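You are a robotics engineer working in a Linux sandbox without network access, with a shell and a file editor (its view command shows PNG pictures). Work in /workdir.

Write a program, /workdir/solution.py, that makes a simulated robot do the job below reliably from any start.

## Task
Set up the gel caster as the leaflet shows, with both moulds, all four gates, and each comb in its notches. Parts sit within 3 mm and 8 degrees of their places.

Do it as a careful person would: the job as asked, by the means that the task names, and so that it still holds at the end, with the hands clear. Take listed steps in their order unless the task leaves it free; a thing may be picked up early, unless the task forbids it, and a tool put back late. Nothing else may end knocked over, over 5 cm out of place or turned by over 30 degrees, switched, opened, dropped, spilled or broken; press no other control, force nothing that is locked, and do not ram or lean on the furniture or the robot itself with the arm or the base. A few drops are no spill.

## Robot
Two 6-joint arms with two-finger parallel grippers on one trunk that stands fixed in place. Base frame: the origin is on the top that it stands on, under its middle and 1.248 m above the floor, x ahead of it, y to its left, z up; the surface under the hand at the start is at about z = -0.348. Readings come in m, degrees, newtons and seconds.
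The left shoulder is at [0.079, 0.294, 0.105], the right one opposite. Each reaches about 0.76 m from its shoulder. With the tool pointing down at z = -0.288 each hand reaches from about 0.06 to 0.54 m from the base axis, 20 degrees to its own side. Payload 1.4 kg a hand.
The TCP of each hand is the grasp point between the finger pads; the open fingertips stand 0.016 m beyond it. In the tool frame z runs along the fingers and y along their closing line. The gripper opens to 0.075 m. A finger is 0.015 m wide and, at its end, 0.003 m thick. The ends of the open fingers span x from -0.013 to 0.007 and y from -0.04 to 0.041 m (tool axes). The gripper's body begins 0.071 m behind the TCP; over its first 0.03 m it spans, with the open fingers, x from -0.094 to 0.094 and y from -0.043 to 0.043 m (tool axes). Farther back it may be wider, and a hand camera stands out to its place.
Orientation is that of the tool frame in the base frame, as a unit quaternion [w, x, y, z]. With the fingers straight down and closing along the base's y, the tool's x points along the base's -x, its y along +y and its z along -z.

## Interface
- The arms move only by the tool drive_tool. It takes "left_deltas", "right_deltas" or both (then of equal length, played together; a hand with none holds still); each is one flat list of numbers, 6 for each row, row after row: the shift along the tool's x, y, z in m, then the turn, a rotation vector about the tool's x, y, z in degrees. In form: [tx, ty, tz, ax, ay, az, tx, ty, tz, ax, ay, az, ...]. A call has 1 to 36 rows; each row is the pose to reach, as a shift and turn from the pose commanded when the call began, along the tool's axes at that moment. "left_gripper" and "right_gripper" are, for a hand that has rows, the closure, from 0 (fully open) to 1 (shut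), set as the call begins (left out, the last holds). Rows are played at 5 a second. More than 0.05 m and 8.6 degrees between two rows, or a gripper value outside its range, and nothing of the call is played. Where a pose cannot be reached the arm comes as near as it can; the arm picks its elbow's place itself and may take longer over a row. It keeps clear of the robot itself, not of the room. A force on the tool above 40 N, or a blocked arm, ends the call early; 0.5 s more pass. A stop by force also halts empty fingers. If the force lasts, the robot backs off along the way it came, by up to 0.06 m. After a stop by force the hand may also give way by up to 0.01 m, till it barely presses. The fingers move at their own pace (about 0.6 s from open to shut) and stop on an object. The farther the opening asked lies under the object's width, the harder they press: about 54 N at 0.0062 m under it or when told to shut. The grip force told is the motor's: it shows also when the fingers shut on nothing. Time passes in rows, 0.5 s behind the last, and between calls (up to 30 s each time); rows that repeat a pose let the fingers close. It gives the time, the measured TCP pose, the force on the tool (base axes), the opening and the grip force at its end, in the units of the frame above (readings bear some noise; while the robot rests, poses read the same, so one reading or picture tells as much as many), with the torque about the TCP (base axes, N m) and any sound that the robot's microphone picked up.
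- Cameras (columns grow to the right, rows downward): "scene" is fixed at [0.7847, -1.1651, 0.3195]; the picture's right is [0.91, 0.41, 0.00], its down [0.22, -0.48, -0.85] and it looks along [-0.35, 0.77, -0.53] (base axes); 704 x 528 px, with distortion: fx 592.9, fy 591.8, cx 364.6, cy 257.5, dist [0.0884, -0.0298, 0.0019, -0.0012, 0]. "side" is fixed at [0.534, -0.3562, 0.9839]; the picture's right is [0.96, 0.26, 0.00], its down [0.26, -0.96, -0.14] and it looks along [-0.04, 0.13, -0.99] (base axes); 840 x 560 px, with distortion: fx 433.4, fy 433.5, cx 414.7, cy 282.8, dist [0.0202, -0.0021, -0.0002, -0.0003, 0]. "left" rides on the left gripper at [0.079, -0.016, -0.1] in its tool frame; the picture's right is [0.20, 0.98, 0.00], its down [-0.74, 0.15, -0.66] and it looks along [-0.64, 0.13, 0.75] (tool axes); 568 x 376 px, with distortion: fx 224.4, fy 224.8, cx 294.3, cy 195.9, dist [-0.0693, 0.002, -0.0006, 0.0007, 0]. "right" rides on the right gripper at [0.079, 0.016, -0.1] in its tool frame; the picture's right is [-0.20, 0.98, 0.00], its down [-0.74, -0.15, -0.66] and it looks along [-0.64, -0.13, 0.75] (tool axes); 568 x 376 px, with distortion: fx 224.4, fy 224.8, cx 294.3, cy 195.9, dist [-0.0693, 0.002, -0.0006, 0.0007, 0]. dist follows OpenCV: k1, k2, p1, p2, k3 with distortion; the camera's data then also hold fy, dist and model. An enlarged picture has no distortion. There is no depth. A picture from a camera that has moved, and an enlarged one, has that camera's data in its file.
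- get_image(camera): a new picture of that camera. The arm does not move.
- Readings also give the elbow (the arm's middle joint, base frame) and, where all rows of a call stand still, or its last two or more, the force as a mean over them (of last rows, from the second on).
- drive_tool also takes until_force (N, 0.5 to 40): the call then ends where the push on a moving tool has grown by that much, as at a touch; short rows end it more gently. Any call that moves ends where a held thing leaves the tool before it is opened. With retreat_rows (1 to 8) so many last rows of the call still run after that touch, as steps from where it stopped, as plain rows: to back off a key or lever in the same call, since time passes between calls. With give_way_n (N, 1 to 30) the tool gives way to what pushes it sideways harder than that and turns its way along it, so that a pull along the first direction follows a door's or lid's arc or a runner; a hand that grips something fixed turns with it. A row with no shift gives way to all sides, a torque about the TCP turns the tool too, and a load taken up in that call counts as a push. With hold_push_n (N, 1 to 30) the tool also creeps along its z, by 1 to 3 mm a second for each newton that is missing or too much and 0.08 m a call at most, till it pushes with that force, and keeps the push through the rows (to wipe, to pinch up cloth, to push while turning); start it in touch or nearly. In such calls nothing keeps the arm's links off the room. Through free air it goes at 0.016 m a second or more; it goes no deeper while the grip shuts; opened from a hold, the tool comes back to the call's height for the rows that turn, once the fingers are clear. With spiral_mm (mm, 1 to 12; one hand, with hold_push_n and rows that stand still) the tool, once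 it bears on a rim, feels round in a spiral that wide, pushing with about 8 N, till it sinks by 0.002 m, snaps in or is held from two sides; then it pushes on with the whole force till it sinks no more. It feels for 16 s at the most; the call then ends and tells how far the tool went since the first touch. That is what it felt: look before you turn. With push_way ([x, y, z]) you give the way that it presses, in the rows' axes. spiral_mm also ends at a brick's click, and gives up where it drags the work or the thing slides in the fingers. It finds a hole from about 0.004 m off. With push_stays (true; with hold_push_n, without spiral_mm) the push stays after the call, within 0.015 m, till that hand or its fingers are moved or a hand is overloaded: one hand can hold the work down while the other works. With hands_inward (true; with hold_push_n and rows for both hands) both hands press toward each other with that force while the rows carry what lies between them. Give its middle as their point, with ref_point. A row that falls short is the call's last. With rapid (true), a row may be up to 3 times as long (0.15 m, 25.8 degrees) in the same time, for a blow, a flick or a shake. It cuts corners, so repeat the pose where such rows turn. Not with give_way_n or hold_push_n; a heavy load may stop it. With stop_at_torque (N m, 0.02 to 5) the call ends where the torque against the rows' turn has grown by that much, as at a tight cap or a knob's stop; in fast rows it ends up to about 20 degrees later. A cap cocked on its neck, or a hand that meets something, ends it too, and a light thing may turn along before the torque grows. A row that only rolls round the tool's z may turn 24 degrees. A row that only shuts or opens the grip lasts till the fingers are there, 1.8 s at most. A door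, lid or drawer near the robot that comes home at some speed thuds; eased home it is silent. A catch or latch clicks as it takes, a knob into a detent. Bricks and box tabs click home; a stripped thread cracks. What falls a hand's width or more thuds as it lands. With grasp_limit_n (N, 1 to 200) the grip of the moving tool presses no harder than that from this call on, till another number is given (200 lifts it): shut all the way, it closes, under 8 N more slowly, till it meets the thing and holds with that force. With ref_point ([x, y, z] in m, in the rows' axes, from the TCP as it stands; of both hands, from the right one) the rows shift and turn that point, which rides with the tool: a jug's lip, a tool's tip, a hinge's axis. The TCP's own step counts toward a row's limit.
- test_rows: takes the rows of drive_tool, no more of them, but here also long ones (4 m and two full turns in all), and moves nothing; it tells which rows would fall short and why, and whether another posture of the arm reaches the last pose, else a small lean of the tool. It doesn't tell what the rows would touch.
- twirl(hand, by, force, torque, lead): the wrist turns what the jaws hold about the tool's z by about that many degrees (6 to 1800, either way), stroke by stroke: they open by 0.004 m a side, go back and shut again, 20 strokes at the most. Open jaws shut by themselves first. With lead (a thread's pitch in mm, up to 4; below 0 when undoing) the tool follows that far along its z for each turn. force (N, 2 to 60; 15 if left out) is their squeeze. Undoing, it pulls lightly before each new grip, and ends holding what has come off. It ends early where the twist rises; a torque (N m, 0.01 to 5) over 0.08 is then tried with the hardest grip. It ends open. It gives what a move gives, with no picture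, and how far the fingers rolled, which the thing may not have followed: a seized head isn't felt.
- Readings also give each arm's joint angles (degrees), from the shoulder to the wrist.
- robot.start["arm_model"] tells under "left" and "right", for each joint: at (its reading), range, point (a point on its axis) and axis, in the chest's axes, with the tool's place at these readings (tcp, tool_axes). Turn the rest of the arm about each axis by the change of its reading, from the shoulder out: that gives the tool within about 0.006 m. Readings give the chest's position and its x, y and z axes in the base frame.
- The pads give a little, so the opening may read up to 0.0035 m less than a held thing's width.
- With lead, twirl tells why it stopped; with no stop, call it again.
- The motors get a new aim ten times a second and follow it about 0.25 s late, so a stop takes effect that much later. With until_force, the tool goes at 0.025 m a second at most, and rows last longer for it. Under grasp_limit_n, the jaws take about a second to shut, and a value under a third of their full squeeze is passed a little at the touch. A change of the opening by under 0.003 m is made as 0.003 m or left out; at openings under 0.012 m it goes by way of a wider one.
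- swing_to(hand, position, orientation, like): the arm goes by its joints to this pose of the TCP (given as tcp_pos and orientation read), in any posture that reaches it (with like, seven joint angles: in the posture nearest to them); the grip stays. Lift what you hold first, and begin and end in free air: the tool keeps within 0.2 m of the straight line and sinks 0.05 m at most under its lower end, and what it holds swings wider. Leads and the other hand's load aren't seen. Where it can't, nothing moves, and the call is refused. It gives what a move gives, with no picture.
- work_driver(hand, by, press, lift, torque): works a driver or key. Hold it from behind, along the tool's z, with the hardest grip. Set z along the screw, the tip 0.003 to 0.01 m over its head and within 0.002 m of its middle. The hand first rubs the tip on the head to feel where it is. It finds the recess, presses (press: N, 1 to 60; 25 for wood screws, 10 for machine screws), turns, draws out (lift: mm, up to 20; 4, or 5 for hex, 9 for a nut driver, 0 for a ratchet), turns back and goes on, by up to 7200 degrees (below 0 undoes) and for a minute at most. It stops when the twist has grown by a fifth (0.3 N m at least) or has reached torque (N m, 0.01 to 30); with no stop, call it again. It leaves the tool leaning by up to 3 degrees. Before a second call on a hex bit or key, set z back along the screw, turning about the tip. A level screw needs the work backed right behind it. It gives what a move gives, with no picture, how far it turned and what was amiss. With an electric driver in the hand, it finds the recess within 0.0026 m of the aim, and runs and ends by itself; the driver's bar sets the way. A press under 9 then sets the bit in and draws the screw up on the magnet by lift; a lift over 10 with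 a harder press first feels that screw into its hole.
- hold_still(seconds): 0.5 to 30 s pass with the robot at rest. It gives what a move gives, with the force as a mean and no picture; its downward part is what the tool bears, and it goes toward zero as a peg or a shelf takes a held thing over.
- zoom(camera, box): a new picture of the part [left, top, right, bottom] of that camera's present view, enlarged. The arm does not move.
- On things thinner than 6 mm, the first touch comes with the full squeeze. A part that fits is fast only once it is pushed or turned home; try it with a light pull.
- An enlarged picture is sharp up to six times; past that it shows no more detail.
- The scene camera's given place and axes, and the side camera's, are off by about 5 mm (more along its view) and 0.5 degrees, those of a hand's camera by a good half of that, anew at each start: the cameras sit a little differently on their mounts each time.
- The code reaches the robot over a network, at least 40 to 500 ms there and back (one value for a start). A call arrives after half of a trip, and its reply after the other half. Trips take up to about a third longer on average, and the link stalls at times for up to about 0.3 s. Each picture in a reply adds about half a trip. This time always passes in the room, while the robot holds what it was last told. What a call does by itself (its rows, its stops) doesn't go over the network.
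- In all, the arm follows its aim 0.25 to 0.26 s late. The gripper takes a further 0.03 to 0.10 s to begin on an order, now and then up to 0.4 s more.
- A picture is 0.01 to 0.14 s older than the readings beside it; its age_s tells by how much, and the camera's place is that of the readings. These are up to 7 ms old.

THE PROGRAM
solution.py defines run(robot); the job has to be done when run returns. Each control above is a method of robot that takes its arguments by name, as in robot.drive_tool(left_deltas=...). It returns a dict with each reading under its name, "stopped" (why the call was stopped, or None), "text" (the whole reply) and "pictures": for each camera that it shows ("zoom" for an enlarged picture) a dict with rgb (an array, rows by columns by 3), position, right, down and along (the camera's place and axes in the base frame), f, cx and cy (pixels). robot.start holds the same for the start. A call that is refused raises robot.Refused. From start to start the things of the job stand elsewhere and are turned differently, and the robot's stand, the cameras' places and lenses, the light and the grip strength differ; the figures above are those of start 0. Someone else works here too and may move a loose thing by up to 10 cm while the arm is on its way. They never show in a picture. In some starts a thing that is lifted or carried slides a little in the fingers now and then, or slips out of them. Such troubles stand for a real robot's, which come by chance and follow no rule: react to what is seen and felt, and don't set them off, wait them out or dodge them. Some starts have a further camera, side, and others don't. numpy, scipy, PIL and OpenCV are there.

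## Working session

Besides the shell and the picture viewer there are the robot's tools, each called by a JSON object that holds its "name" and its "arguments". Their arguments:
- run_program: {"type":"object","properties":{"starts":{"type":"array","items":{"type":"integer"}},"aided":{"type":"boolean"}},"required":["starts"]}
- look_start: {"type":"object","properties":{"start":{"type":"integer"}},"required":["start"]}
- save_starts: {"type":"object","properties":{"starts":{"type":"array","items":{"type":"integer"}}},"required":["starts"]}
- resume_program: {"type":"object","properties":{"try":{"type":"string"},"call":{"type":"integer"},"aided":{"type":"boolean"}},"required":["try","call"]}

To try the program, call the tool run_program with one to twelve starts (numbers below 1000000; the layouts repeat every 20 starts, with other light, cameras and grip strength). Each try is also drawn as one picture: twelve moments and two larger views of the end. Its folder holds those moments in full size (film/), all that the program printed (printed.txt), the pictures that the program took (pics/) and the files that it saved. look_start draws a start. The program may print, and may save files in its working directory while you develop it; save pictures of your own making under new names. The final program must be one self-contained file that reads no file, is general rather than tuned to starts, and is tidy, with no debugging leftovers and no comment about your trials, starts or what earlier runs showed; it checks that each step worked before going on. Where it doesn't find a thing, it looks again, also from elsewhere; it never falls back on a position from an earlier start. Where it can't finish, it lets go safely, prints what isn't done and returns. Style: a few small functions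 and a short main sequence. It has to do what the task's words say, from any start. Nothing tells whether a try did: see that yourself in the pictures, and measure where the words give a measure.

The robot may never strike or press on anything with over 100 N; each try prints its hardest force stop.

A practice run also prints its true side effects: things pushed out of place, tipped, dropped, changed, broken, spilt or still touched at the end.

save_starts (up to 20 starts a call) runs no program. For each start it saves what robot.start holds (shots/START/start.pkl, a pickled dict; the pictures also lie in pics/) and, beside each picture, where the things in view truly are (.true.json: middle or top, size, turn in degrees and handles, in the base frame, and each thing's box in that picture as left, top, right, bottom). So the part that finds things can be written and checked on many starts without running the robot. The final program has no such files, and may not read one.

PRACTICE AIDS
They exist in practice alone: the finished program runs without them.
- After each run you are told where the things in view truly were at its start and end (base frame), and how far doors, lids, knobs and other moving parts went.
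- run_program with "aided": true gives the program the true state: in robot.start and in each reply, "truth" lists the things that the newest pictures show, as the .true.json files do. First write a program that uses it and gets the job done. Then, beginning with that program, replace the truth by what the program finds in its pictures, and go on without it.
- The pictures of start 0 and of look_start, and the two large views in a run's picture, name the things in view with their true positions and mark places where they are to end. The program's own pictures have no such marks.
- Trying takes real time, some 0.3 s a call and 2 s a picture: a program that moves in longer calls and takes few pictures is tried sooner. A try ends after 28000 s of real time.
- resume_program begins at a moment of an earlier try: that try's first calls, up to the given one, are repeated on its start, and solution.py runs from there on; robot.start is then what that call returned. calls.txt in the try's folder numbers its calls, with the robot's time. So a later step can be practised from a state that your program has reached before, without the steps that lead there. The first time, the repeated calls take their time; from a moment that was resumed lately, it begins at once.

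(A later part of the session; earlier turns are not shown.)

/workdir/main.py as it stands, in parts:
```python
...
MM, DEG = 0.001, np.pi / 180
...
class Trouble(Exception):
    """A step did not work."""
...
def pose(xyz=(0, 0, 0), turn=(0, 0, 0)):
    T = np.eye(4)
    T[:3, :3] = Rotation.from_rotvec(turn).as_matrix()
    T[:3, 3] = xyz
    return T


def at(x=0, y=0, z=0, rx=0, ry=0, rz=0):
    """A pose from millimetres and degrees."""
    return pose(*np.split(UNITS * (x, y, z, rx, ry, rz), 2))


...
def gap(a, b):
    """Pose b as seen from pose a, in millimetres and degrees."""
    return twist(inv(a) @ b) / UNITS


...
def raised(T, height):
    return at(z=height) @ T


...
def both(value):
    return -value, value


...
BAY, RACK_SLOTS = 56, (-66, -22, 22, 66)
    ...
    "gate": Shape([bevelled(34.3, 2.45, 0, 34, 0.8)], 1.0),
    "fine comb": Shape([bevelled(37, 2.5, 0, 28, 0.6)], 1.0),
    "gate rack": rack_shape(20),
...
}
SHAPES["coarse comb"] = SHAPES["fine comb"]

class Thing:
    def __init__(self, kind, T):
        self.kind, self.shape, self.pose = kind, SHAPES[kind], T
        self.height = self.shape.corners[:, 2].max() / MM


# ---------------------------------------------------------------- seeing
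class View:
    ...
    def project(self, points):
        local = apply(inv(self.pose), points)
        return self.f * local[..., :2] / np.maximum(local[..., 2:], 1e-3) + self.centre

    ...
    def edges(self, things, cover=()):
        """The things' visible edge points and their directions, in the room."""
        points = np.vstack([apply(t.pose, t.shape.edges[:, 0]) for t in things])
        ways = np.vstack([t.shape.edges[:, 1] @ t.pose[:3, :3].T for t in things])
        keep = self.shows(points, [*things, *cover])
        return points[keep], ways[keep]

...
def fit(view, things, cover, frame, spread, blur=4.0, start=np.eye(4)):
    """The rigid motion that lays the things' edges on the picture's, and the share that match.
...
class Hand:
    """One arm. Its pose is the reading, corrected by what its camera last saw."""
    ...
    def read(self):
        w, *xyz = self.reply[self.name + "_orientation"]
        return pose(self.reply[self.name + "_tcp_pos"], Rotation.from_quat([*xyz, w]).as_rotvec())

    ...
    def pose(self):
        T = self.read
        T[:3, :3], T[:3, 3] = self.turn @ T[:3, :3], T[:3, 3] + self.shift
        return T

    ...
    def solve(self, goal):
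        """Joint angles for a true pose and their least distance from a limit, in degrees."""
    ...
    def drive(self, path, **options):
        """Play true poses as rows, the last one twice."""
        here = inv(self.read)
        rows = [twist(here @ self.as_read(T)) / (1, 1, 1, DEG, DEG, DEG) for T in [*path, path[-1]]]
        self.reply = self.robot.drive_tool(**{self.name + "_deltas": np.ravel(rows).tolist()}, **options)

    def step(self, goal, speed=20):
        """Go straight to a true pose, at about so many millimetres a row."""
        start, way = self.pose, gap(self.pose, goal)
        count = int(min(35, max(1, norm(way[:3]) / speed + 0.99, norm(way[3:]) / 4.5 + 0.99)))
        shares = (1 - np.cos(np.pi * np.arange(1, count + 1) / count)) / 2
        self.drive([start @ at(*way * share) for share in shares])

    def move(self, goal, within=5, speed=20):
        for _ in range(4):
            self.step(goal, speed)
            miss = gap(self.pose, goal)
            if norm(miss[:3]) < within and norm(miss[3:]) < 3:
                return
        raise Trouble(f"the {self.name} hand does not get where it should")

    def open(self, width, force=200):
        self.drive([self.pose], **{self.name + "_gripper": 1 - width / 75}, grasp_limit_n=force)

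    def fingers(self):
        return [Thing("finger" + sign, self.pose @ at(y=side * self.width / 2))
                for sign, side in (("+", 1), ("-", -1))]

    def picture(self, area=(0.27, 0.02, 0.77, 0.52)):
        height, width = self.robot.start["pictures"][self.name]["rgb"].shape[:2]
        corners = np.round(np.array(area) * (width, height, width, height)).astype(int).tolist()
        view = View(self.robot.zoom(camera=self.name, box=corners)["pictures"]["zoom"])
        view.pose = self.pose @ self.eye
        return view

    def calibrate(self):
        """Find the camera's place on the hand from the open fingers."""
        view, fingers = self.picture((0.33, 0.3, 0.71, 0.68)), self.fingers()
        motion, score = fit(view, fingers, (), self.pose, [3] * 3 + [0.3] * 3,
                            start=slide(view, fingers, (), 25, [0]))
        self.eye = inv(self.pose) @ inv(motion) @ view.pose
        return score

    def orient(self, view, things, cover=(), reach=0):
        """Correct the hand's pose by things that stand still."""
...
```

```bash
cd /workdir && sed -n 150,260p core.py | grep -n "def " ; grep -n "def layout" -A14 *.py | head -30; grep -n "def draw" -A16 *.py | head -40
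cat > t8.py <<'E'
import pickle, numpy as np, cv2
from main import *
np.set_printoptions(precision=3,suppress=True,linewidth=160)
st=pickle.load(open('shots/0/start.pkl','rb'))
def ray(p,uv):
    K=np.array([[p['f'],0,p['cx']],[0,p['fy'],p['cy']],[0,0,1]])
    x=cv2.undistortPoints(np.array([[uv]],float),K,np.array(p['dist']))[0,0]
    d=np.array([p['right'],p['down'],p['along']]).T@np.r_[x,1]; return np.array(p['position']),d/norm(d)
for a,b in (((202,176),(258,344)),((297,318),(335,352)),((152,521),(300,503))):
    A=np.zeros((3,3));B=np.zeros(3)
    for cam,uv in(('scene',a),('side',b)):
        o,d=ray(st['pictures'][cam],uv); M=np.eye(3)-np.outer(d,d); A+=M;B+=M@o
    print(np.linalg.solve(A,B))
class R: pass
r=R(); r.start=st
def tool(yaw,lean): return at(rz=yaw)@at(ry=180)@at(ry=lean)
H=Hand(r,'right')
print(H.limits/DEG)
L=(10,5,0,-5,-10,-15,-20,-25,-30,-35)
print(L)
for z in (-0.295,-0.25):
  for p in [(0.406,0.096),(0.30,0.096),(0.406,0.146),(0.30,0.146),(0.456,0.096),(0.35,0.096),(0.456,0.046),(0.409,-0.28),(0.277,-0.28),(0.459,-0.28),(0.409,-0.38),(0.277,-0.38)]:
    print(z,p,[int(H.solve(pose((*p,z))@tool(90,l))[1]) for l in L], H.solve(pose((*p,z))@tool(90,-30))[0]/DEG)
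E
python3 t8.py
```

```text
cal.py:55:def layout(start):
cal.py-56-    th={}
cal.py-57-    for f in glob.glob(f'/workdir/shots/{start%20}/pics/*.true.json'):
cal.py-58-        for t in json.load(open(f))['things']: th[(t['name'],tuple(t['centre']))]=t
cal.py-59-    m=[t for t in th.values() if t['name']=='gel mould']
cal.py-60-    c=np.mean([t['centre'] for t in m],0)-[0,0,0.015]
cal.py-61-    return pose(c,(0,0,m[0]['yaw']*DEG))
cal.py-62-def bundle(items,build,params,free,sigs,psig=2.0,verbose=True):
cal.py-63-    """items: list of dict(view,placer,prior) ; build(params)->list of solid lists ; placer(models)->bodies [(model_idx,T)]"""
cal.py-64-    p0=dict(params); p=dict(params)
cal.py-65-    for it in items: it.setdefault('T0',it['view'].pose.copy())
cal.py-66-    for sig in sigs:
cal.py-67-        models=[Model(s) for s in build(p)]
cal.py-68-        def pts(q):
cal.py-69-            out=[]
cal.py:5:def draw(view,bodies,others=(),scale=1,col=(0,0,255),img=None):
cal.py-6-    if img is None:
cal.py-7-        img=(255*(view.rgb[:,:,::-1]/255.)**0.7).astype(np.uint8); img=cv2.resize(img,None,fx=scale,fy=scale,interpolation=cv2.INTER_CUBIC)
cal.py-8-    for P,D,_ in visible(view,bodies,others):
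cal.py-9-        for u,v in view.project(P):
cal.py-10-            x,y=int(round((u+.5)*scale-.5)),int(round((v+.5)*scale-.5))
cal.py-11-            img[y:y+1+(scale>1),x:x+1+(scale>1)]=col
cal.py-12-    return img
cal.py-13-def shift_search(view,bodies,reach,rolls=(0,)):
cal.py-14-    vis=visible(view,bodies); P=np.vstack([v[0] for v in vis]); D=np.vstack([v[1] for v in vis])
cal.py-15-    k=max(1,len(P)//500); P,D=P[::k],D[::k]
cal.py-16-    uv,al,ac=normals2d(view,P,D)
cal.py-17-    t=cv2.GaussianBlur(view.tone,(0,0),1.5)
cal.py-18-    gx=cv2.Sobel(t,-1,1,0)/8; gy=cv2.Sobel(t,-1,0,1)/8
cal.py-19-    maps=[]
cal.py-20-    for a in np.arange(8)*np.pi/8:
cal.py-21-        g=np.linalg.norm(gx*np.cos(a)+gy*np.sin(a),axis=2)-0.7*np.linalg.norm(-gx*np.sin(a)+gy*np.cos(a),axis=2); g=np.maximum(g,0)
[ 0.171 -0.458 -0.079]
[ 0.317 -0.443 -0.334]
[ 0.353 -0.865 -0.325]
[[-148.  173.]
 [ -88.  118.]
 [   2.  175.]
 [ -88.   88.]
 [   2.  178.]
 [-118.  118.]]
(10, 5, 0, -5, -10, -15, -20, -25, -30, -35)
-0.295 (0.406, 0.096) [-90, -90, -90, -90, -90, 14, 23, 27, 30, 31] [ 45.39   87.829  60.063   9.815  69.42  -40.507]
-0.295 (0.3, 0.096) [-90, -90, 20, 27, 32, 35, 38, 39, 40, 40] [ 55.61   77.558  88.904 -11.893  73.565 -30.653]
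-0.295 (0.406, 0.146) [-90, -90, -90, -90, -90, -90, -90, -90, 18, 23] [ 49.191  99.135  34.167  23.142  70.901 -36.786]
-0.295 (0.3, 0.146) [-90, -90, -90, -90, 17, 25, 30, 33, 35, 36] [ 59.073  82.812  73.705  -2.824  75.077 -27.416]
-0.295 (0.456, 0.096) [-90, -90, -90, -90, -90, -90, -90, -90, 17, 22] [ 41.535 100.314  31.263  27.528  68.    -44.355]
-0.295 (0.35, 0.096) [-90, -90, -90, 15, 25, 29, 33, 35, 36, 37] [ 50.412  81.214  77.613  -2.765  71.393 -35.605]
-0.295 (0.456, 0.046) [-90, -90, -90, -90, -90, -90, 22, 26, 28, 30] [ 37.221  89.428  55.746  15.631  66.52  -48.749]
-0.295 (0.409, -0.28) [42, 40, 38, 36, 33, 31, 28, 26, 23, 20] [ -4.098  72.66  102.334   7.43   60.109 -94.741]
-0.295 (0.277, -0.28) [45, 44, 41, 40, 37, 33, 29, 24, 20, 15] [ -6.57   70.555 133.575 -20.29   60.245 -97.587]
-0.295 (0.459, -0.28) [37, 39, 37, 35, 33, 30, 28, 26, 23, 21] [ -3.586  77.132  86.848  18.149  60.089 -94.151]
-0.295 (0.409, -0.38) [26, 24, 22, 19, 17, 14, 11, 8, 5, 2] [ -19.698   75.556   92.512   22.995   61.957 -112.466]
-0.295 (0.277, -0.38) [25, 22, 18, 14, 10, 7, 2, -1, -5, -10] [ -29.924   70.24   122.929    2.941   64.367 -123.609]
-0.25 (0.406, 0.096) [-90, -90, -90, -90, -90, 27, 33, 36, 38, 40] [ 45.39   79.061  67.301  11.345  69.42  -40.507]
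-0.25 (0.3, 0.096) [-90, 20, 30, 36, 40, 44, 46, 48, 49, 49] [ 55.61   68.804  94.63   -8.865  73.565 -30.653]
-0.25 (0.406, 0.146) [-90, -90, -90, -90, -90, -90, -90, 23, 29, 33] [ 49.191  88.143  46.598  21.702  70.901 -36.786]
-0.25 (0.3, 0.146) [-90, -90, -90, -90, 29, 35, 39, 41, 43, 44] [ 59.073  74.222  80.01   -0.539  75.077 -27.416]
-0.25 (0.456, 0.096) [-90, -90, -90, -90, -90, -90, -90, 23, 29, 32] [ 41.535  88.838  44.717  25.55   68.    -44.355]
-0.25 (0.35, 0.096) [-90, -90, -90, 28, 34, 38, 41, 43, 45, 46] [ 50.412  72.639  83.67   -0.248  71.393 -35.605]
-0.25 (0.456, 0.046) [-90, -90, -90, -90, -90, 27, 32, 35, 37, 38] [ 37.221  80.526  63.395  16.884  66.52  -48.749]
-0.25 (0.409, -0.28) [43, 40, 38, 36, 33, 31, 28, 26, 23, 20] [ -4.098  63.512 107.663  11.25   60.11  -94.741]
-0.25 (0.277, -0.28) [40, 37, 35, 34, 33, 32, 29, 24, 20, 15] [ -6.57   58.997 139.934 -15.091  60.245 -97.587]
-0.25 (0.459, -0.28) [41, 39, 37, 35, 33, 30, 28, 26, 23, 21] [ -3.586  68.523  92.342  21.265  60.089 -94.151]
-0.25 (0.409, -0.38) [26, 24, 22, 19, 17, 14, 11, 8, 5, 2] [ -19.698   66.779   97.95    26.335   61.957 -112.466]
-0.25 (0.277, -0.38) [25, 22, 18, 14, 10, 7, 2, -1, -5, -10] [ -29.924   59.698  128.799    7.614   64.367 -123.609]
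```

```bash
cd /workdir && python3 - <<'E'
import pickle
st=pickle.load(open('shots/4/start.pkl','rb'))
print(st.keys()); print(st['text'][:1500]); print({k:v for k,v in st['pictures']['scene'].items() if k!='rgb'})
E
ls runs; ls runs/010*; ls runs/010*/pics | head; cat runs/010*/calls.txt | head -20
```

```text
dict_keys(['stopped', 'text', 'time_s', 'left_tcp_pos', 'left_orientation', 'left_contact_force', 'left_wrist_torque', 'left_grip_width', 'left_grip_force', 'left_joint angles', 'left_elbow', 'right_tcp_pos', 'right_orientation', 'right_contact_force', 'right_wrist_torque', 'right_grip_width', 'right_grip_force', 'right_joint angles', 'right_elbow', 'chest position', 'chest axes', 'pictures', 'arm_model'])
time_s: 0.0
left_tcp_pos: [0.3084, 0.2964, 0.1293]
left_orientation: [0.004, -0.004, 1.0, -0.004]
left_contact_force: [-0.2, -0.4, -0.6]
left_wrist_torque: [0.0, 0.02, 0.02]
left_grip_width: 0.0749
left_grip_force: 0.0
left_joint angles: [0.4, 4.0, 0.0, 99.4, 76.2, 89.5, 0.8]
left_elbow: [0.098, 0.3, 0.368]
right_tcp_pos: [0.3076, -0.2966, 0.13]
right_orientation: [0.003, 0.004, 1.0, 0.003]
right_contact_force: [0.1, 0.2, 0.0]
right_wrist_torque: [0.02, -0.02, -0.01]
right_grip_width: 0.0749
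right_grip_force: 0.0
right_joint angles: [0.3, 4.0, 0.0, 99.3, 76.5, 89.6, 0.7]
right_elbow: [0.098, -0.3, 0.3681]
chest position: [0.0001, 0.0, 0.1049]
chest axes: [[1.0, 0.0, 0.0], [0.0, 1.0, 0.0], [0.0, 0.0, 1.0]]
{'position': array([-0.4129,  0.9399,  0.5164]), 'right': array([-0.7705, -0.6374,  0.    ]), 'down': array([-0.2689,  0.325 , -0.9067]), 'along': array([ 0.5779, -0.6986, -0.4218]), 'f': 632.4, 'cx': 364.6, 'cy': 257.5, 'fy': 631.2, 'dist': array([ 0.0884, -0.0298,  0.0019, -0.0012,  0.    ]), 'model': 'radial', 'age_s': 0.115}
002_start4
003_start0
004_start0
005_start0
006_start10
006_start15
006_start2
007_start15
007_start2
008_start0
009_start0
010_start15
calls.txt
film
film.png
log.pkl
pics
printed.txt
solution.py
000_left.json
000_left.png
000_right.json
000_right.png
000_scene.json
000_scene.png
000_side.json
000_side.png
004_zoom.json
004_zoom.png
1 1.5 s swing_to
2 2.6 s hold_still
3 4.2 s drive_tool
4 4.3 s zoom
5 4.4 s zoom
6 6.2 s drive_tool
7 6.3 s zoom
8 6.4 s zoom
9 8.2 s drive_tool
10 8.3 s zoom
11 8.4 s zoom
12 10.2 s drive_tool
13 10.3 s zoom
14 14.3 s drive_tool
15 14.4 s zoom
16 17.0 s drive_tool
17 17.1 s zoom
18 18.5 s swing_to
19 19.7 s hold_still
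20 21.3 s drive_tool
```

```bash
cd /workdir && python3 - <<'E'
s=open('main.py').read()
s=s.replace('''        self.height = self.shape.corners[:, 2].max() / MM
''','''        self.height = self.shape.corners[:, 2].max() / MM
        self.base = self
''')
s=s.replace("def picture(self, area=(0.27, 0.02, 0.77, 0.52)):","def picture(self, area=(0.27, 0.08, 0.77, 0.6)):")
s+='''

# ---------------------------------------------------------------- handling

SEATS = ([("mould", at(x, 0, 14)) for x in both(BAY)]
         + [("gate", at(x, y, 17)) for x in both(BAY) for y in both(53.5)]
         + [("coarse comb", at(-BAY, 32, 36)), ("fine comb", at(-BAY, 0, 36)),
            ("fine comb", at(BAY, 32, 36)), ("coarse comb", at(BAY, 0, 36))])


def grasp(part, turn, lean):
    """The tool's pose on a part: across a mould's walls, or on a plate's faces."""
    across = 90 if part.kind == "mould" else 0
    return at(z=part.height - 10, rz=across + turn) @ at(ry=180 + lean) @ at(z=-8)


class Job:
    def __init__(self, robot):
        self.robot = robot
        self.hands = [Hand(robot, "left"), Hand(robot, "right")]
        self.caster, self.things = None, []

    def group(self, base):
        return [t for t in self.things if t.base is base]

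    def plan(self, part, seat):
        """The hand, grasp and seat pose that leave the joints most room, with little lean."""
        options = []
        for hand, turn, flip in itertools.product(self.hands, (0, 180), (0, 180)):
            goal = seat @ at(rz=flip)
            if abs(gap(part.pose, goal)[5]) > 120:
                continue
            for lean in range(-5, -40, -5):
                grip = grasp(part, turn, lean)
                room = min(hand.solve(raised(T @ grip, lift))[1] for T in (part.pose, goal) for lift in (-8, 60))
                options.append((max(0, 15 - room) * 5 - lean, hand, grip, goal))
        cost, *best = min(options, key=lambda option: option[0])
        if cost > 100:
            raise Trouble(f"no hand reaches the {part.kind} and its place")
        return cost, *best

    def travel(self, hand, goal):
        """Go up, across and down to a pose."""
        floor = self.caster.pose[2, 3] / MM + 115
        if hand.pose[2, 3] / MM < floor - 5:
            hand.move(raised(hand.pose, floor - hand.pose[2, 3] / MM), 8)
        top = max(floor, goal[2, 3] / MM)
        hand.move(raised(goal, top - goal[2, 3] / MM), 10, 25)
        hand.move(goal, 4)

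    def park(self, hand):
        x, y, z = self.caster.pose[:3, 3] / MM
        side = 1 if hand.name == "left" else -1
        goal = at(min(x, 330), y + side * 320, max(z + 150, 100), ry=180)
        if norm(gap(hand.pose, goal)[:3]) > 30:
            self.travel(hand, goal)

    def look(self, hand, base, reach=0):
        """Place the hand by a base and what sits in it, and the held part in the hand."""
        view = hand.picture()
        held = [hand.carry()] if hand.held else []
        score = hand.orient(view, self.group(base), held, reach)
        if held:
            held = [hand.carry()]
            motion, sure = fit(view, held, hand.fingers() + self.group(base), hand.pose, (2, 0.3, 2, 0.4, 3, 0.4))
            hand.grip = inv(hand.pose) @ motion @ held[0].pose
        return view, score

    def align(self, hand, base, goal, within=(0.6, 0.6, 1.5, 0.8, 0.8, 0.8), tries=8):
        """Bring the held part, or else the tool, to a pose by sight."""
        for _ in range(tries):
            self.look(hand, base)
            grip = hand.grip if hand.held else np.eye(4)
            miss = gap(hand.pose @ grip, goal)
            if (abs(miss) < within).all():
                return True
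            hand.drive([hand.pose @ grip @ at(*0.7 * miss) @ inv(grip)])
        return False

    def pick(self, hand, part, grip):
        base, mould = part.base, part.kind == "mould"
        hand.open(75 if mould else 24)
        self.travel(hand, raised(part.pose @ grip, 55))
        self.look(hand, base, 90)
        hand.step(raised(part.pose @ grip, 28))
        view, _ = self.look(hand, base)
        others = [t for t in self.group(base) if t is not part]
        part.pose = fit(view, [part], others + hand.fingers(), part.pose, (2, 0.5, 1, 2, 1, 1))[0] @ part.pose
        self.align(hand, base, raised(part.pose @ grip, 24), (3, 2, 4, 2, 2, 2))
        hand.step(part.pose @ grip, 10)
        self.align(hand, base, part.pose @ grip, (2, 0.7, 2, 1, 2, 1))
        hand.open(0, 20)
        x, _, z, _, ry, _ = gap(inv(grip), inv(hand.pose) @ part.pose) if False else gap(grip, inv(part.pose) @ hand.pose)
        hand.held, hand.grip, part.base = part, inv(grip @ at(x, 0, z, 0, ry, 0)), None
        hand.step(raised(hand.pose, 35), 8)
        self.look(hand, base) if others else None

    def place(self, hand, goal):
        part, caster = hand.held, self.caster
        self.travel(hand, raised(goal @ inv(hand.grip), 48))
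        self.look(hand, caster, 60)
        hand.step(raised(goal @ inv(hand.grip), 34))
        self.align(hand, caster, raised(goal, 30))
        for lift in (25, 19, 10, -1.5):
            miss = gap(hand.carry().pose, raised(goal, lift))
            hand.step(hand.carry().pose @ at(*miss * (0.7, 0.7, 1, 0.7, 0.7, 0.7)) @ inv(hand.grip), 4)
            self.look(hand, caster)
        hand.open(72 if part.kind == "mould" else 18)
        hand.held, part.base, part.pose = None, caster, goal
        hand.step(raised(hand.pose, 30), 10)
        self.look(hand, caster)


def run(robot):
    job = Job(robot)
    for hand in job.hands:
        hand.calibrate()
    job.survey()
    for kind in ("mould", "gate", "comb"):
        seats = [(k, job.caster.pose @ T) for k, T in SEATS if kind in k]
        while seats:
            plans = []
            for n, (k, seat) in enumerate(seats):
                parts = [t for t in job.things if t.kind == k and t.base is not job.caster]
                plans.append((*min(((*job.plan(p, seat), p) for p in parts), key=lambda o: o[0]), n))
            _, hand, grip, goal, part, n = max(plans, key=lambda o: o[0])
            seats.pop(n)
            job.park(job.hands[hand is job.hands[0]])
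            job.pick(hand, part, grip)
            job.place(hand, goal)
    for hand in job.hands:
        job.park(hand)
'''
s=s.replace('''    def picture(self, area''','''    def carry(self):
        self.held.pose = self.pose @ self.grip
        return self.held

    def picture(self, area''')
open('main.py','w').write(s)
E
cat > dbg.py <<'E'
"""dev wrapper: logging, overlays, truth survey"""
import glob, json, time, pickle, os
import numpy as np, cv2
import main as m
from main import *
np.set_printoptions(precision=1,suppress=True,linewidth=200,sign=' ')
NAMES={'gel mould':'mould','casting gate':'gate','fine comb':'fine comb','coarse comb':'coarse comb'}
S=dict(n=0,truth=[],calls=0,save=True)
def true_thing(t):
    kind=NAMES.get(t['name'])
    if kind is None: return None
    dz={'mould':-15,'gate':-17}.get(kind,-5.5)
    return Thing(kind,pose(t['centre'])@at(rz=t['yaw'])@at(z=dz))
def truth_survey(job):
    tr=job.robot.start['truth']; tr=tr['things'] if isinstance(tr,dict) else tr
    parts=[p for p in map(true_thing,tr) if p]
    ms=[p for p in parts if p.kind=='mould']; gs=[p for p in parts if p.kind=='gate']
    C=ms[0].pose.copy(); C[:3,3]=np.mean([p.pose[:3,3] for p in ms],0)
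    if (inv(C)@gs[0].pose)[0,3]>0: C=C@at(rz=180)
    job.caster=Thing('caster',C); gr=Thing('gate rack',C@at(-320,10)); cr=Thing('comb rack',C@at(320,10))
    for p in parts:
        if p.kind=='gate': p.base=gr
        elif 'comb' in p.kind: p.base=cr
    job.things=[job.caster,gr,cr]+parts
    print('survey',len(parts))
def draw(view,groups,cover=(),scale=1.5):
    img=(255*(view.rgb[:,:,::-1]/255.)**0.7).astype(np.uint8); img=cv2.resize(img,None,fx=scale,fy=scale,interpolation=cv2.INTER_CUBIC)
    everything=[t for g in groups for t in g]+list(cover)
    for g,col in zip(groups,((0,0,255),(0,255,0),(255,128,0),(255,0,255))):
        if not g: continue
        P,_=view.edges(g,[t for t in everything if t not in g])
        for u,v in view.project(P):
            x,y=int(round((u+.5)*scale-.5)),int(round((v+.5)*scale-.5)); img[y:y+2,x:x+2]=col
    return img
class Spy:
    def __init__(s,robot): s.r=robot; s.start=robot.start; s.Refused=robot.Refused
    def __getattr__(s,name):
        f=getattr(s.r,name)
        def g(**kw):
            out=f(**kw); S['calls']+=1
            if out.get('truth'): S['truth']=out['truth']['things'] if isinstance(out['truth'],dict) else out['truth']
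            if name=='drive_tool':
                h='left' if 'left_deltas' in kw else 'right'; d=np.reshape(kw[h+'_deltas'],(-1,6))
                extra=[l for l in out['text'].split('\n') if not l.startswith(('left_','right_','time_s','chest','truth'))]
                print(f"   #{S['calls']} {h[0]} rows {len(d)} d",d[-1]*[1e3,1e3,1e3,1,1,1],'F',np.array(out[h+'_contact_force']),'w %.1f g %.0f'%(out[h+'_grip_width']*1e3,out[h+'_grip_force']),out['stopped'] or '',' '.join(extra)[:200])
            return out
        return g
def wrap(cls,name,before=None,after=None):
    f=getattr(cls,name)
    def g(*a,**k):
        if before: before(*a,**k)
        out=f(*a,**k)
        if after: after(out,*a,**k)
        return out
    setattr(cls,name,g)
def after_look(out,job,hand,base,*a,**k):
    view,score=out[:2]; S['n']+=1
    s=f" L{S['n']} #{S['calls']} {hand.name[0]} {base.kind} sc {score:.2f} corr {np.r_[hand.shift*1e3,Rotation.from_matrix(hand.turn).as_rotvec()/DEG]}"
    if hand.held:
        P=hand.carry().pose; s+=f" held {gap(S.get('goal',P),P)}"
        tt=[(norm(p.pose[:3,3]-P[:3,3]),p,t) for t in S['truth'] for p in [true_thing(t)] if p and p.kind==hand.held.kind]
        if tt:
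            _,p,t=min(tt,key=lambda a:a[0]); T=p.pose if abs(gap(P,p.pose)[5])<90 else p.pose@at(rz=180)
            e=gap(P@at(z=15),T@at(z=15)); s+=f" true-est {e[[0,1,2,5]]} tilt {t['tilt']}"
    print(s)
    if S['save']:
        cv2.imwrite(f"L{S['n']:03d}.jpg",draw(view,[job.group(base),[hand.carry()] if hand.held else [],hand.fingers()]))
def install(truth=True):
    if truth: m.Job.survey=truth_survey
    wrap(m.Job,'look',after=after_look)
    wrap(m.Job,'pick',before=lambda job,hand,part,grip,*a:(S.update(goal=part.pose),print('PICK',hand.name,part.kind,part.pose[:3,3]*1e3,'lean %.0f'%np.degrees(np.arcsin(grip[2,0])))))
    wrap(m.Job,'place',before=lambda job,hand,goal,*a:(S.update(goal=goal),print('PLACE',hand.name,goal[:3,3]*1e3)))
E
cat > solution.py <<'E'
import sys; sys.path.insert(0,'/workdir')
import dbg, main
def run(robot):
    dbg.install(truth=True)
    main.run(dbg.Spy(robot))
E
python3 -c "import dbg"
```

```text
(no output)
```

{"name": "run_program", "arguments": {"starts": [0], "aided": true}}

```text
start 0: the program ran to its end; ended at 578 s after 477 calls; force stops 0; side effects: none; picture: runs/011_start0/film.png
truly, at the start (base frame, m): gel mould middle [0.353, -0.155, -0.329], turned 90.0 degrees; casting gate middle [0.409, -0.28, -0.316], turned 90.0 degrees; coarse comb middle [0.409, 0.36, -0.315], turned 90.0 degrees; casting gate middle [0.365, -0.28, -0.316], turned 90.0 degrees; fine comb middle [0.365, 0.36, -0.315], turned 90.0 degrees; gel mould middle [0.353, 0.235, -0.329], turned 90.0 degrees; casting gate middle [0.321, -0.28, -0.316], turned 90.0 degrees; fine comb middle [0.277, 0.36, -0.315], turned 90.0 degrees; casting gate middle [0.277, -0.28, -0.316], turned 90.0 degrees; coarse comb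 middle [0.321, 0.36, -0.315], turned 90.0 degrees
truly, at the end (base frame, m): gel mould middle [0.353, -0.016, -0.315], turned 90.0 degrees; casting gate middle [0.406, 0.097, -0.31], turned 90.0 degrees; coarse comb middle [0.322, -0.004, -0.29], turned 93.0 degrees; casting gate middle [0.406, -0.015, -0.31], turned 90.0 degrees; fine comb middle [0.353, -0.016, -0.302], turned 91.0 degrees; gel mould middle [0.354, 0.097, -0.315], turned 90.0 degrees; casting gate middle [0.3, -0.016, -0.31], turned 90.0 degrees; fine comb middle [0.32, 0.101, -0.291], turned 93.0 degrees; casting gate middle [0.299, 0.096, -0.31], turned 90.0 degrees; coarse comb middle [0.354, 0.101, -0.291], turned 90.0 degrees; comb holder middle [0.345, 0.359, -0.328], turned 89.0 degrees; remote control middle [-0.02, -0.515, 0.01], turned -98.0 degrees; gate holder middle [0.342, -0.28, -0.334], turned 91.0 degrees
truly, parts that move: film box flap turns from 0 (shut) to 120 (open) degrees: 16 at the start, 16 to 16 on the way, 16 at the end
  1.9  0.4  0.2  0.2] F [ 0.4  0.3  2.2] w 4.4 g 23  left joints allow a turn about the tool's z of: [70.0, -170.0]
 L190 #461 l caster sc 0.61 corr [ 4.5 15.4 -1.   2.1  3.2 -0.6] held [-1.  -1.3 31.6 -0.4  0.6  0.2] true-est [ 8.9 -1.9 -3.  -0.2] tilt 2
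   #462 l rows 2 d [ 0.7 -0.9  1.   0.3  0.4  0.1] F [-0.8  0.8  1.6] w 4.4 g 23  left joints allow a turn about the tool's z of: [70.0, -170.0]
 L191 #463 l caster sc 0.61 corr [ 4.2 15.3 -0.7  2.1  3.2 -0.6] held [-0.3 -0.5 30.8 -0.   0.1  0.2] true-est [ 9.3 -1.6 -3.3 -0.2] tilt 2
   #464 l rows 3 d [ 0.6 -0.8  5.8  0.   0.1  0.1] F [-1.3  2.1  1.2] w 4.4 g 23  left joints allow a turn about the tool's z of: [70.0, -170.0]
 L192 #465 l caster sc 0.61 corr [ 4.1 15.1 -0.8  2.1  3.3 -0.6] held [ 1.2  1.8 24.9  0.4 -0.1  0.1] true-est [ 9.8 -1.7 -3.4 -0.1] tilt 2
   #466 l rows 3 d [-0.6  0.7  6.  -0.3 -0.   0.1] F [-1.2  1.   3.9] w 4.4 g 23  left joints allow a turn about the tool's z of: [70.0, -170.0]
 L193 #467 l caster sc 0.60 corr [ 4.6 15.9 -0.6  2.1  3.3 -0.4] held [  0.7   2.1  19.7   0.5   0.    0.1] true-est [10.3 -1.  -3.2 -0.1] tilt 3
   #468 l rows 4 d [-0.   0.7  9.8 -0.3  0.   0.1] F [-2.  -1.7 13.1] w 4.4 g 21  left joints allow a turn about the tool's z of: [70.0, -170.0]
 L194 #469 l caster sc 0.58 corr [ 4.1 13.3  0.6  2.1  3.3 -0.9] held [-3.7  2.2 15.5  1.  -7.4 -0.4] true-est [13.3 -1.9 -3.5  0.4] tilt 11
   #470 l rows 6 d [ 5.2  0.1 17.  -0.7 -5.2 -0.4] F [-3.4 -2.4 25.7] w 4.8 g 21  left joints allow a turn about the tool's z of: [70.0, -170.0]
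 L195 #471 l caster sc 0.54 corr [ 4.  11.5  0.5  1.8  3.  -1. ] held [-5.   1.1  1.3  0.5 -7.3  0.1] true-est [13.1 -1.9  8.7 -0.1] tilt 18
   #472 l rows 2 d [-0.  0.  0. -0. -0. -0.] F [-1.4  0.4  1.3] w 17.6 g 0  left joints allow a turn about the tool's z of: [70.0, -170.0]
   #473 l rows 4 d [ -4.5   2.7 -29.5  -0.    0.   -0. ] F [ 1.1 -1.2 -2.5] w 17.6 g 0  left joints allow a turn about the tool's z of: [70.0, -170.0]
 L196 #474 l caster sc 0.37 corr [ 3.6 12.   1.5  3.1  3.8 -1.1]
   #475 l rows 4 d [ -6.5   4.  -41.8   0.   -0.   -0. ] F [ 0.6 -1.2 -1.8] w 17.6 g 0  left joints allow a turn about the tool's z of: [70.0, -170.0]
   #476 l rows 21 d [ 211.1   15.  -365.4   -3.2    5.9  -89.7] F [-0.3 -0.3 -1.6] w 17.6 g 0  left joints allow a turn about the tool's z of: [110.0, -130.0]
   #477 l rows 2 d [ 3.7 -0.1  1.7  0.6 -0.1 -0.9] F [ 0.5  0.4 -0.3] w 17.6 g 0  left joints allow a turn about the tool's z of: [110.0, -130.0]
```

```bash
cd /workdir && sed -i 's/^extra=.*//' dbg.py && python3 - <<'E'
s=open('/workdir/dbg.py').read()
s=s.replace("if not l.startswith(('left_','right_','time_s','chest','truth'))","if not l.startswith(('left_','right_','time_s','chest','truth')) and 'joints allow' not in l")
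open('/workdir/dbg.py','w').write(s)
E
sed 's/  [a-z]* joints allow.*//' runs/011_start0/printed.txt | head -100 | cut -c1-170
```

```text
survey 10
   #3 l rows 8 d [ 14.7 166.   19.   -0.5   0.2  -0.6] F [ 0.   0.2 -0.1] w 75.0 g 0
   #4 l rows 2 d [-0.8  0.8  2.1  0.   0.   0.5] F [-0.6  0.7  0.7] w 75.0 g 0
PICK right mould [ 353. -155. -344.] lean -5
   #5 r rows 2 d [ 0.  0. -0. -0.  0. -0.] F [-0.1  0.3  0. ] w 75.0 g 0
   #6 r rows 16 d [-35.4 -54.6 348.8   0.5  -5.    0.7] F [-0.8  0.   0.5] w 75.0 g 0
   #7 r rows 3 d [ 0.9 -1.5 33.1  0.3 -0.5 -0.6] F [-1.9  0.7  0.7] w 75.0 g 0
 L1 #8 r mould sc 0.76 corr [ 1.4  5.5  2.6  2.  -3.4 -4.2]
   #9 r rows 3 d [ 3.7 -5.8 29.5  1.6  3.4 -4.5] F [-0.9  0.4  1.8] w 75.0 g 0
 L2 #10 r mould sc 0.78 corr [ 0.8  5.1  1.9  2.1 -3.6 -4.2]
 L3 #11 r mould sc 0.78 corr [ 0.8  5.   1.8  2.1 -3.6 -4.2]
   #12 r rows 2 d [ 2.9 -0.2  2.1  0.1  0.9  0. ] F [-0.9 -0.4  1.8] w 75.0 g 0
 L4 #13 r mould sc 0.78 corr [ 1.4  5.   1.6  1.9 -3.6 -4.2]
   #14 r rows 4 d [ 3.4  1.9 24.6 -0.2  0.4  0.1] F [-1.3  0.5  1.8] w 75.0 g 0
 L5 #15 r mould sc 0.75 corr [ 1.8  3.9  1.1  1.8 -3.6 -4.4]
   #16 r rows 2 d [-2.8  2.4  0.  -0.5 -0.4  0.1] F [-1.   0.4  0.3] w 75.0 g 0
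 L6 #17 r mould sc 0.76 corr [ 1.9  3.7  1.1  1.7 -3.6 -4.4]
   #18 r rows 2 d [-0.3  1.5 -0.2 -0.4 -0.1  0.1] F [ 0.3 -0.1  0.1] w 75.0 g 0
 L7 #19 r mould sc 0.76 corr [ 1.4  4.4  1.   1.8 -3.6 -4.3]
   #20 r rows 2 d [ 0.  0.  0.  0. -0. -0.] F [ 0.2  0.5  3. ] w 57.8 g 16
   #21 r rows 6 d [ -0.9  -0.8 -35.    0.   -0.    0. ] F [ 1.2  0.  -2.8] w 57.8 g 17
PLACE right [ 353.  -16. -330.]
   #22 r rows 4 d [ -1.5  -1.3 -56.   -0.    0.   -0. ] F [ 0.8  1.  -2.5] w 57.8 g 17
   #23 r rows 7 d [-12.1 138.8  -1.5   0.3   0.1   0.1] F [-2.5 -1.9  1.5] w 57.8 g 17
   #24 r rows 3 d [ 3.2 -2.4 28.8  0.8  0.1  0.9] F [-1.5 -1.4  1.5] w 57.8 g 16
   #25 r rows 2 d [-4.5  2.2  0.6 -0.5 -0.7 -0.1] F [-1.6 -1.6  1.6] w 57.8 g 16
 L8 #26 r caster sc 0.74 corr [-1.   6.1 -0.3  2.6 -3.  -4.4] held [ 1.9  3.2 46.5  0.8 -0.6 -0.3] true-est [ 0.3  0.   0.5  0.3] tilt 1
   #27 r rows 2 d [-2.4 -1.4 12.6  0.6 -0.8 -0.4] F [ 0.6  0.5  0.9] w 57.8 g 16
 L9 #28 r caster sc 0.75 corr [-0.8  5.8 -0.3  2.6 -3.1 -4.5] held [ 1.  -0.9 33.3 -0.3 -0.  -0.4] true-est [-0.  -0.2 -0.3  0.4] tilt 0
   #29 r rows 2 d [ 0.7 -0.6  2.3 -0.   0.2 -0.3] F [-1.  -1.3  0.5] w 57.8 g 16
 L10 #30 r caster sc 0.74 corr [-1.   6.1 -0.2  2.6 -3.1 -4.4] held [ 0.8 -0.7 31.  -0.2 -0.  -0.4] true-est [ 0.2 -0.4  0.   0.4] tilt 0
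   #31 r rows 2 d [ 0.5 -0.5  0.7 -0.   0.1 -0.3] F [-0.1  0.3  0.9] w 57.8 g 16
 L11 #32 r caster sc 0.74 corr [-1.   6.2  0.1  2.6 -3.  -4.4] held [ 0.6 -0.4 30.1 -0.2 -0.  -0.4] true-est [ 0.4  0.4 -0.1  0.4] tilt 0
   #33 r rows 3 d [ 0.5 -0.2  5.1  0.   0.2 -0.3] F [-1.4 -1.1  0.9] w 57.8 g 17
 L12 #34 r caster sc 0.74 corr [-1.6  6.8  0.1  2.2 -3.3 -4.4] held [ 1.3 -1.7 25.1 -0.5  0.2  0.1] true-est [-0.4 -0.4 -0.1 -0.1] tilt 0
   #35 r rows 3 d [ 1.3 -0.7  6.1 -0.1  0.3  0.1] F [-1.3 -1.   1.1] w 57.8 g 16
 L13 #36 r caster sc 0.71 corr [-1.8  6.9  0.3  1.9 -3.7 -4.4] held [-0.4  1.  19.8 -0.5  0.6  0.1] true-est [ 0.3 -0.1 -0.8 -0.1] tilt 0
   #37 r rows 4 d [-0.5  0.3  9.8 -0.4  0.3  0.1] F [-2.1 -1.   1. ] w 57.8 g 17
 L14 #38 r caster sc 0.70 corr [-1.5  6.4  0.1  2.3 -3.4 -4.3] held [-0.5 -2.1  9.5 -0.1  0.1  0.2] true-est [ 0.4  0.1 -0.5 -0.2] tilt 0
   #39 r rows 4 d [ 1.8  0.8 11.  -0.1  0.1  0.1] F [-1.9 -0.6  5.6] w 57.8 g 17
 L15 #40 r caster sc 0.67 corr [-0.6  6.2 -0.1  2.5 -3.  -4.4] held [-0.3 -0.   0.3  0.1 -0.2  0.3] true-est [ 0.4  0.1 -0.3 -0.3] tilt 0
   #41 r rows 2 d [ 0.  0.  0.  0. -0. -0.] F [-0.7 -0.1  1.6] w 71.8 g 0
   #42 r rows 4 d [ -0.6  -1.  -30.   -0.   -0.   -0. ] F [ 1.6  0.6 -2. ] w 71.8 g 0
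 L16 #43 r caster sc 0.71 corr [-1.9  6.2 -1.3  2.2 -3.2 -4.4]
   #44 r rows 4 d [ -1.1  -1.6 -49.9  -0.   -0.    0. ] F [ 1.3  0.8 -2.3] w 71.8 g 0
   #45 r rows 18 d [  34.1 -269.2 -322.     0.3    4.8    0.3] F [-1.5 -0.5 -1.8] w 71.8 g 0
   #46 r rows 2 d [ 4.  -1.7  2.3 -0.1  0.2 -0.5] F [ 2.6  0.9  0. ] w 71.8 g 0
PICK left mould [ 353.  235. -344.] lean -5
   #47 l rows 2 d [ 0.  0.  0.  0. -0. -0.] F [-0.4  0.4  0.8] w 75.0 g 0
   #48 l rows 16 d [ -24.2 -125.4  328.3   -0.    -5.2   -0.1] F [-1.   0.6  1.5] w 75.0 g 0
   #49 l rows 3 d [ 3.2  0.3 30.9 -0.5 -0.1 -0.9] F [-0.1 -0.3  1.9] w 75.0 g 0
 L17 #50 l mould sc 0.77 corr [ 1.4  5.2  1.6 -0.3  4.2 -0.6]
   #51 l rows 3 d [ 4.7 -5.6 29.5 -0.1 -4.  -0.4] F [-0.7  0.8  1.2] w 75.0 g 0
 L18 #52 l mould sc 0.77 corr [ 0.9  5.6  0.5 -0.1  4.1 -0.7]
 L19 #53 l mould sc 0.77 corr [ 1.1  5.7  0.4 -0.   4.  -0.7]
   #54 l rows 4 d [ 4.3 -0.1 26.2  0.  -0.  -0. ] F [-0.5  0.1  1.2] w 75.0 g 0
 L20 #55 l mould sc 0.76 corr [ 0.8  5.2  0.9  0.   4.1 -0.7]
   #56 l rows 2 d [ 0.  0.  0. -0. -0. -0.] F [-0.8  0.3  1.2] w 57.8 g 17
   #57 l rows 6 d [ -5.9   0.1 -34.5   0.   -0.   -0. ] F [ 0.7  0.  -3.2] w 57.8 g 16
PLACE left [ 353.   96. -330.]
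   #58 l rows 4 d [ -9.    0.3 -54.2  -0.   -0.    0. ] F [-0.3  0.  -3.1] w 57.8 g 17
   #59 l rows 7 d [  -0.7 -138.9   -0.4    0.3   -0.2   -0. ] F [-1.5  1.2  0.7] w 57.8 g 17
   #60 l rows 3 d [ 7.2  1.9 28.2 -0.4  0.1 -0.2] F [-0.9  0.9  1.5] w 57.8 g 16
 L21 #61 l caster sc 0.75 corr [ 2.3 12.4 -0.3  2.   3.5 -0.8] held [10.   1.1 47.5 -0.2 -1.7 -0.4] true-est [ 0.5 -0.2  0.5  0.4] tilt 1
   #62 l rows 2 d [ 1.1 -9.1 13.5  1.7  0.2 -0.5] F [ 0.4 -0.8  0.8] w 57.8 g 16
 L22 #63 l caster sc 0.76 corr [ 2.  13.8 -0.6  2.   3.6 -0.8] held [ 4.6 -1.1 32.6 -0.3 -1.3  0.5] true-est [-0.2  0.   0.5 -0.5] tilt 1
   #64 l rows 2 d [ 1.  -2.8  1.7  0.9  0.2  0.2] F [-1.7  1.4  1.1] w 57.8 g 16
 L23 #65 l caster sc 0.75 corr [ 2.7 14.6 -0.6  2.2  3.6 -0.6] held [ 1.9 -1.1 30.4 -0.3 -0.5  0.4] true-est [ 0.2  0.  -0.4 -0.4] tilt 0
   #66 l rows 2 d [ 0.7 -1.2  0.2  0.3  0.2  0.3] F [-0.7  0.8  2. ] w 57.8 g 16
 L24 #67 l caster sc 0.76 corr [ 2.5 14.8 -0.5  2.2  3.6 -0.6] held [ 0.7 -0.3 29.7 -0.1 -0.1  0.4] true-est [ 0.3  0.3  0.3 -0.4] tilt 0
   #68 l rows 2 d [ 0.2 -0.5 -0.2  0.1  0.1  0.2] F [ 0.6  0.5  0.5] w 57.8 g 16
 L25 #69 l caster sc 0.75 corr [ 2.5 14.9 -0.6  2.2  3.5 -0.7] held [-0.9 -1.  29.9 -0.1  0.2  0.4] true-est [-0.2 -0.   0.1 -0.4] tilt 1
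   #70 l rows 2 d [ 0.7  0.6 -0.2 -0.1  0.   0.3] F [-0.8  0.3  0.4] w 57.8 g 16
 L26 #71 l caster sc 0.75 corr [ 2.  15.3 -0.7  2.3  3.5 -0.6] held [-0.9 -0.9 29.9 -0.1  0.2  0.3] true-est [-0.1 -0.1  0.1 -0.3] tilt 1
   #72 l rows 2 d [ 0.6  0.6 -0.2 -0.1  0.   0.3] F [ 0.7 -0.1 -0.8] w 57.8 g 17
 L27 #73 l caster sc 0.75 corr [ 1.9 14.5 -0.8  2.4  3.5 -0.8] held [-0.4  2.2 29.6  0.  -0.1 -0.1] true-est [ 0.4 -0.2 -0.6  0.1] tilt 0
   #74 l rows 2 d [-1.5  0.3 -0.   0.1 -0.  -0.1] F [-1.2  0.4  0.6] w 57.8 g 16
 L28 #75 l caster sc 0.74 corr [ 1.9 14.  -0.7  2.4  3.5 -0.7] held [-0.2  2.2 29.6  0.  -0.2 -0.3] true-est [ 0.3 -0.2 -0.6  0.3] tilt 0
   #76 l rows 2 d [-1.5  0.2 -0.   0.1 -0.  -0.2] F [-1.   0.9 -0.4] w 57.8 g 17
 L29 #77 l caster sc 0.76 corr [ 1.6 13.4 -0.9  2.3  3.5 -0.8] held [-1.4 -1.5 30.1 -0.   0.4 -0.2] true-est [ 0.3 -0.5 -0.1  0.2] tilt 1
   #78 l rows 2 d [ 1.   0.9 -0.1 -0.3  0.  -0.1] F [-1.3 -0.2 -0.3] w 57.8 g 16
   #79 l rows 3 d [ 1.6  1.4  5.3 -0.1 -0.1 -0.1] F [-0.2  0.   1.3] w 57.8 g 16
 L30 #80 l caster sc 0.74 corr [ 1.6 13.2 -0.6  2.2  3.6 -0.8] held [ 0.3  1.2 26.6  0.2  0.2 -0.2] true-est [-0.4 -0.2  0.4  0.2] tilt 1
   #81 l rows 3 d [ 0.4 -0.   7.6 -0.2 -0.1 -0.1] F [-0.7  0.6  1.2] w 57.8 g 16
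 L31 #82 l caster sc 0.74 corr [ 1.4 13.  -0.1  2.2  3.6 -0.8] held [ 0.3  1.6 19.5  0.2  0.2 -0.2] true-est [-0.4 -0.5 -0.5  0.2] tilt 1
   #83 l rows 4 d [ 0.4  0.1  9.6 -0.1 -0.2 -0.1] F [-0.5  0.8  2.1] w 57.8 g 16
 L32 #84 l caster sc 0.72 corr [ 2.2 13.5 -0.4  2.   3.8 -0.7] held [-0.5  0.3  9.2  0.2  0.4 -0.2] true-est [ 0.4 -0.3 -0.2  0.2] tilt 1
   #85 l rows 4 d [ 1.5  0.6 10.6 -0.3 -0.1 -0.1] F [-2.   1.   4.7] w 57.8 g 16
 L33 #86 l caster sc 0.71 corr [ 2.7 13.9 -0.2  1.9  3.8 -0.7] held [-0.3 -0.3  0.4  0.3  0.  -0.1] true-est [ 0.3 -0.7 -0.4  0.1] tilt 0
   #87 l rows 2 d [ 0.  0.  0. -0.  0. -0.] F [ 0.1 -1.   0.6] w 71.8 g 0
   #88 l rows 4 d [ -4.7  -0.8 -29.6  -0.    0.    0. ] F [ 0.1 -0.1 -2.1] w 71.8 g 0
 L34 #89 l caster sc 0.75 corr [ 1.3 14.6 -1.3  1.9  3.7 -0.7]
   #90 l rows 4 d [ -7.9  -1.5 -49.1   0.    0.   -0. ] F [ 0.6 -0.6 -2.4] w 71.8 g 0
   #91 l rows 18 d [ -31.7  252.9 -337.     0.1    5.5    0.1] F [-1.  -0.3 -0.9] w 71.8 g 0
   #92 l rows 2 d [-1.5  0.3  3.1  0.7  0.4  1. ] F [-2.3 -0.3 -1.7] w 71.8 g 0
PICK right gate [ 409. -280. -333.] lean -25
   #93 r rows 2 d [ 0.  0.  0.  0.  0. -0.] F [ 2.9 -0.5  0.1] w 24.4 g 0
   #94 r rows 22 d [-102.4    3.   323.4  -19.3  -20.1  -88.6] F [-1.4 -0.3  0.4] w 24.4 g 0
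   #95 r rows 3 d [ 7.8 -1.2 18.7  0.2 -0.4 -0. ] F [-1.1  0.4  1. ] w 24.4 g 0
 L35 #96 r gate rack sc 0.49 corr [-0.7  8.9  2.7  1.7 -2.5 -4.4]
```

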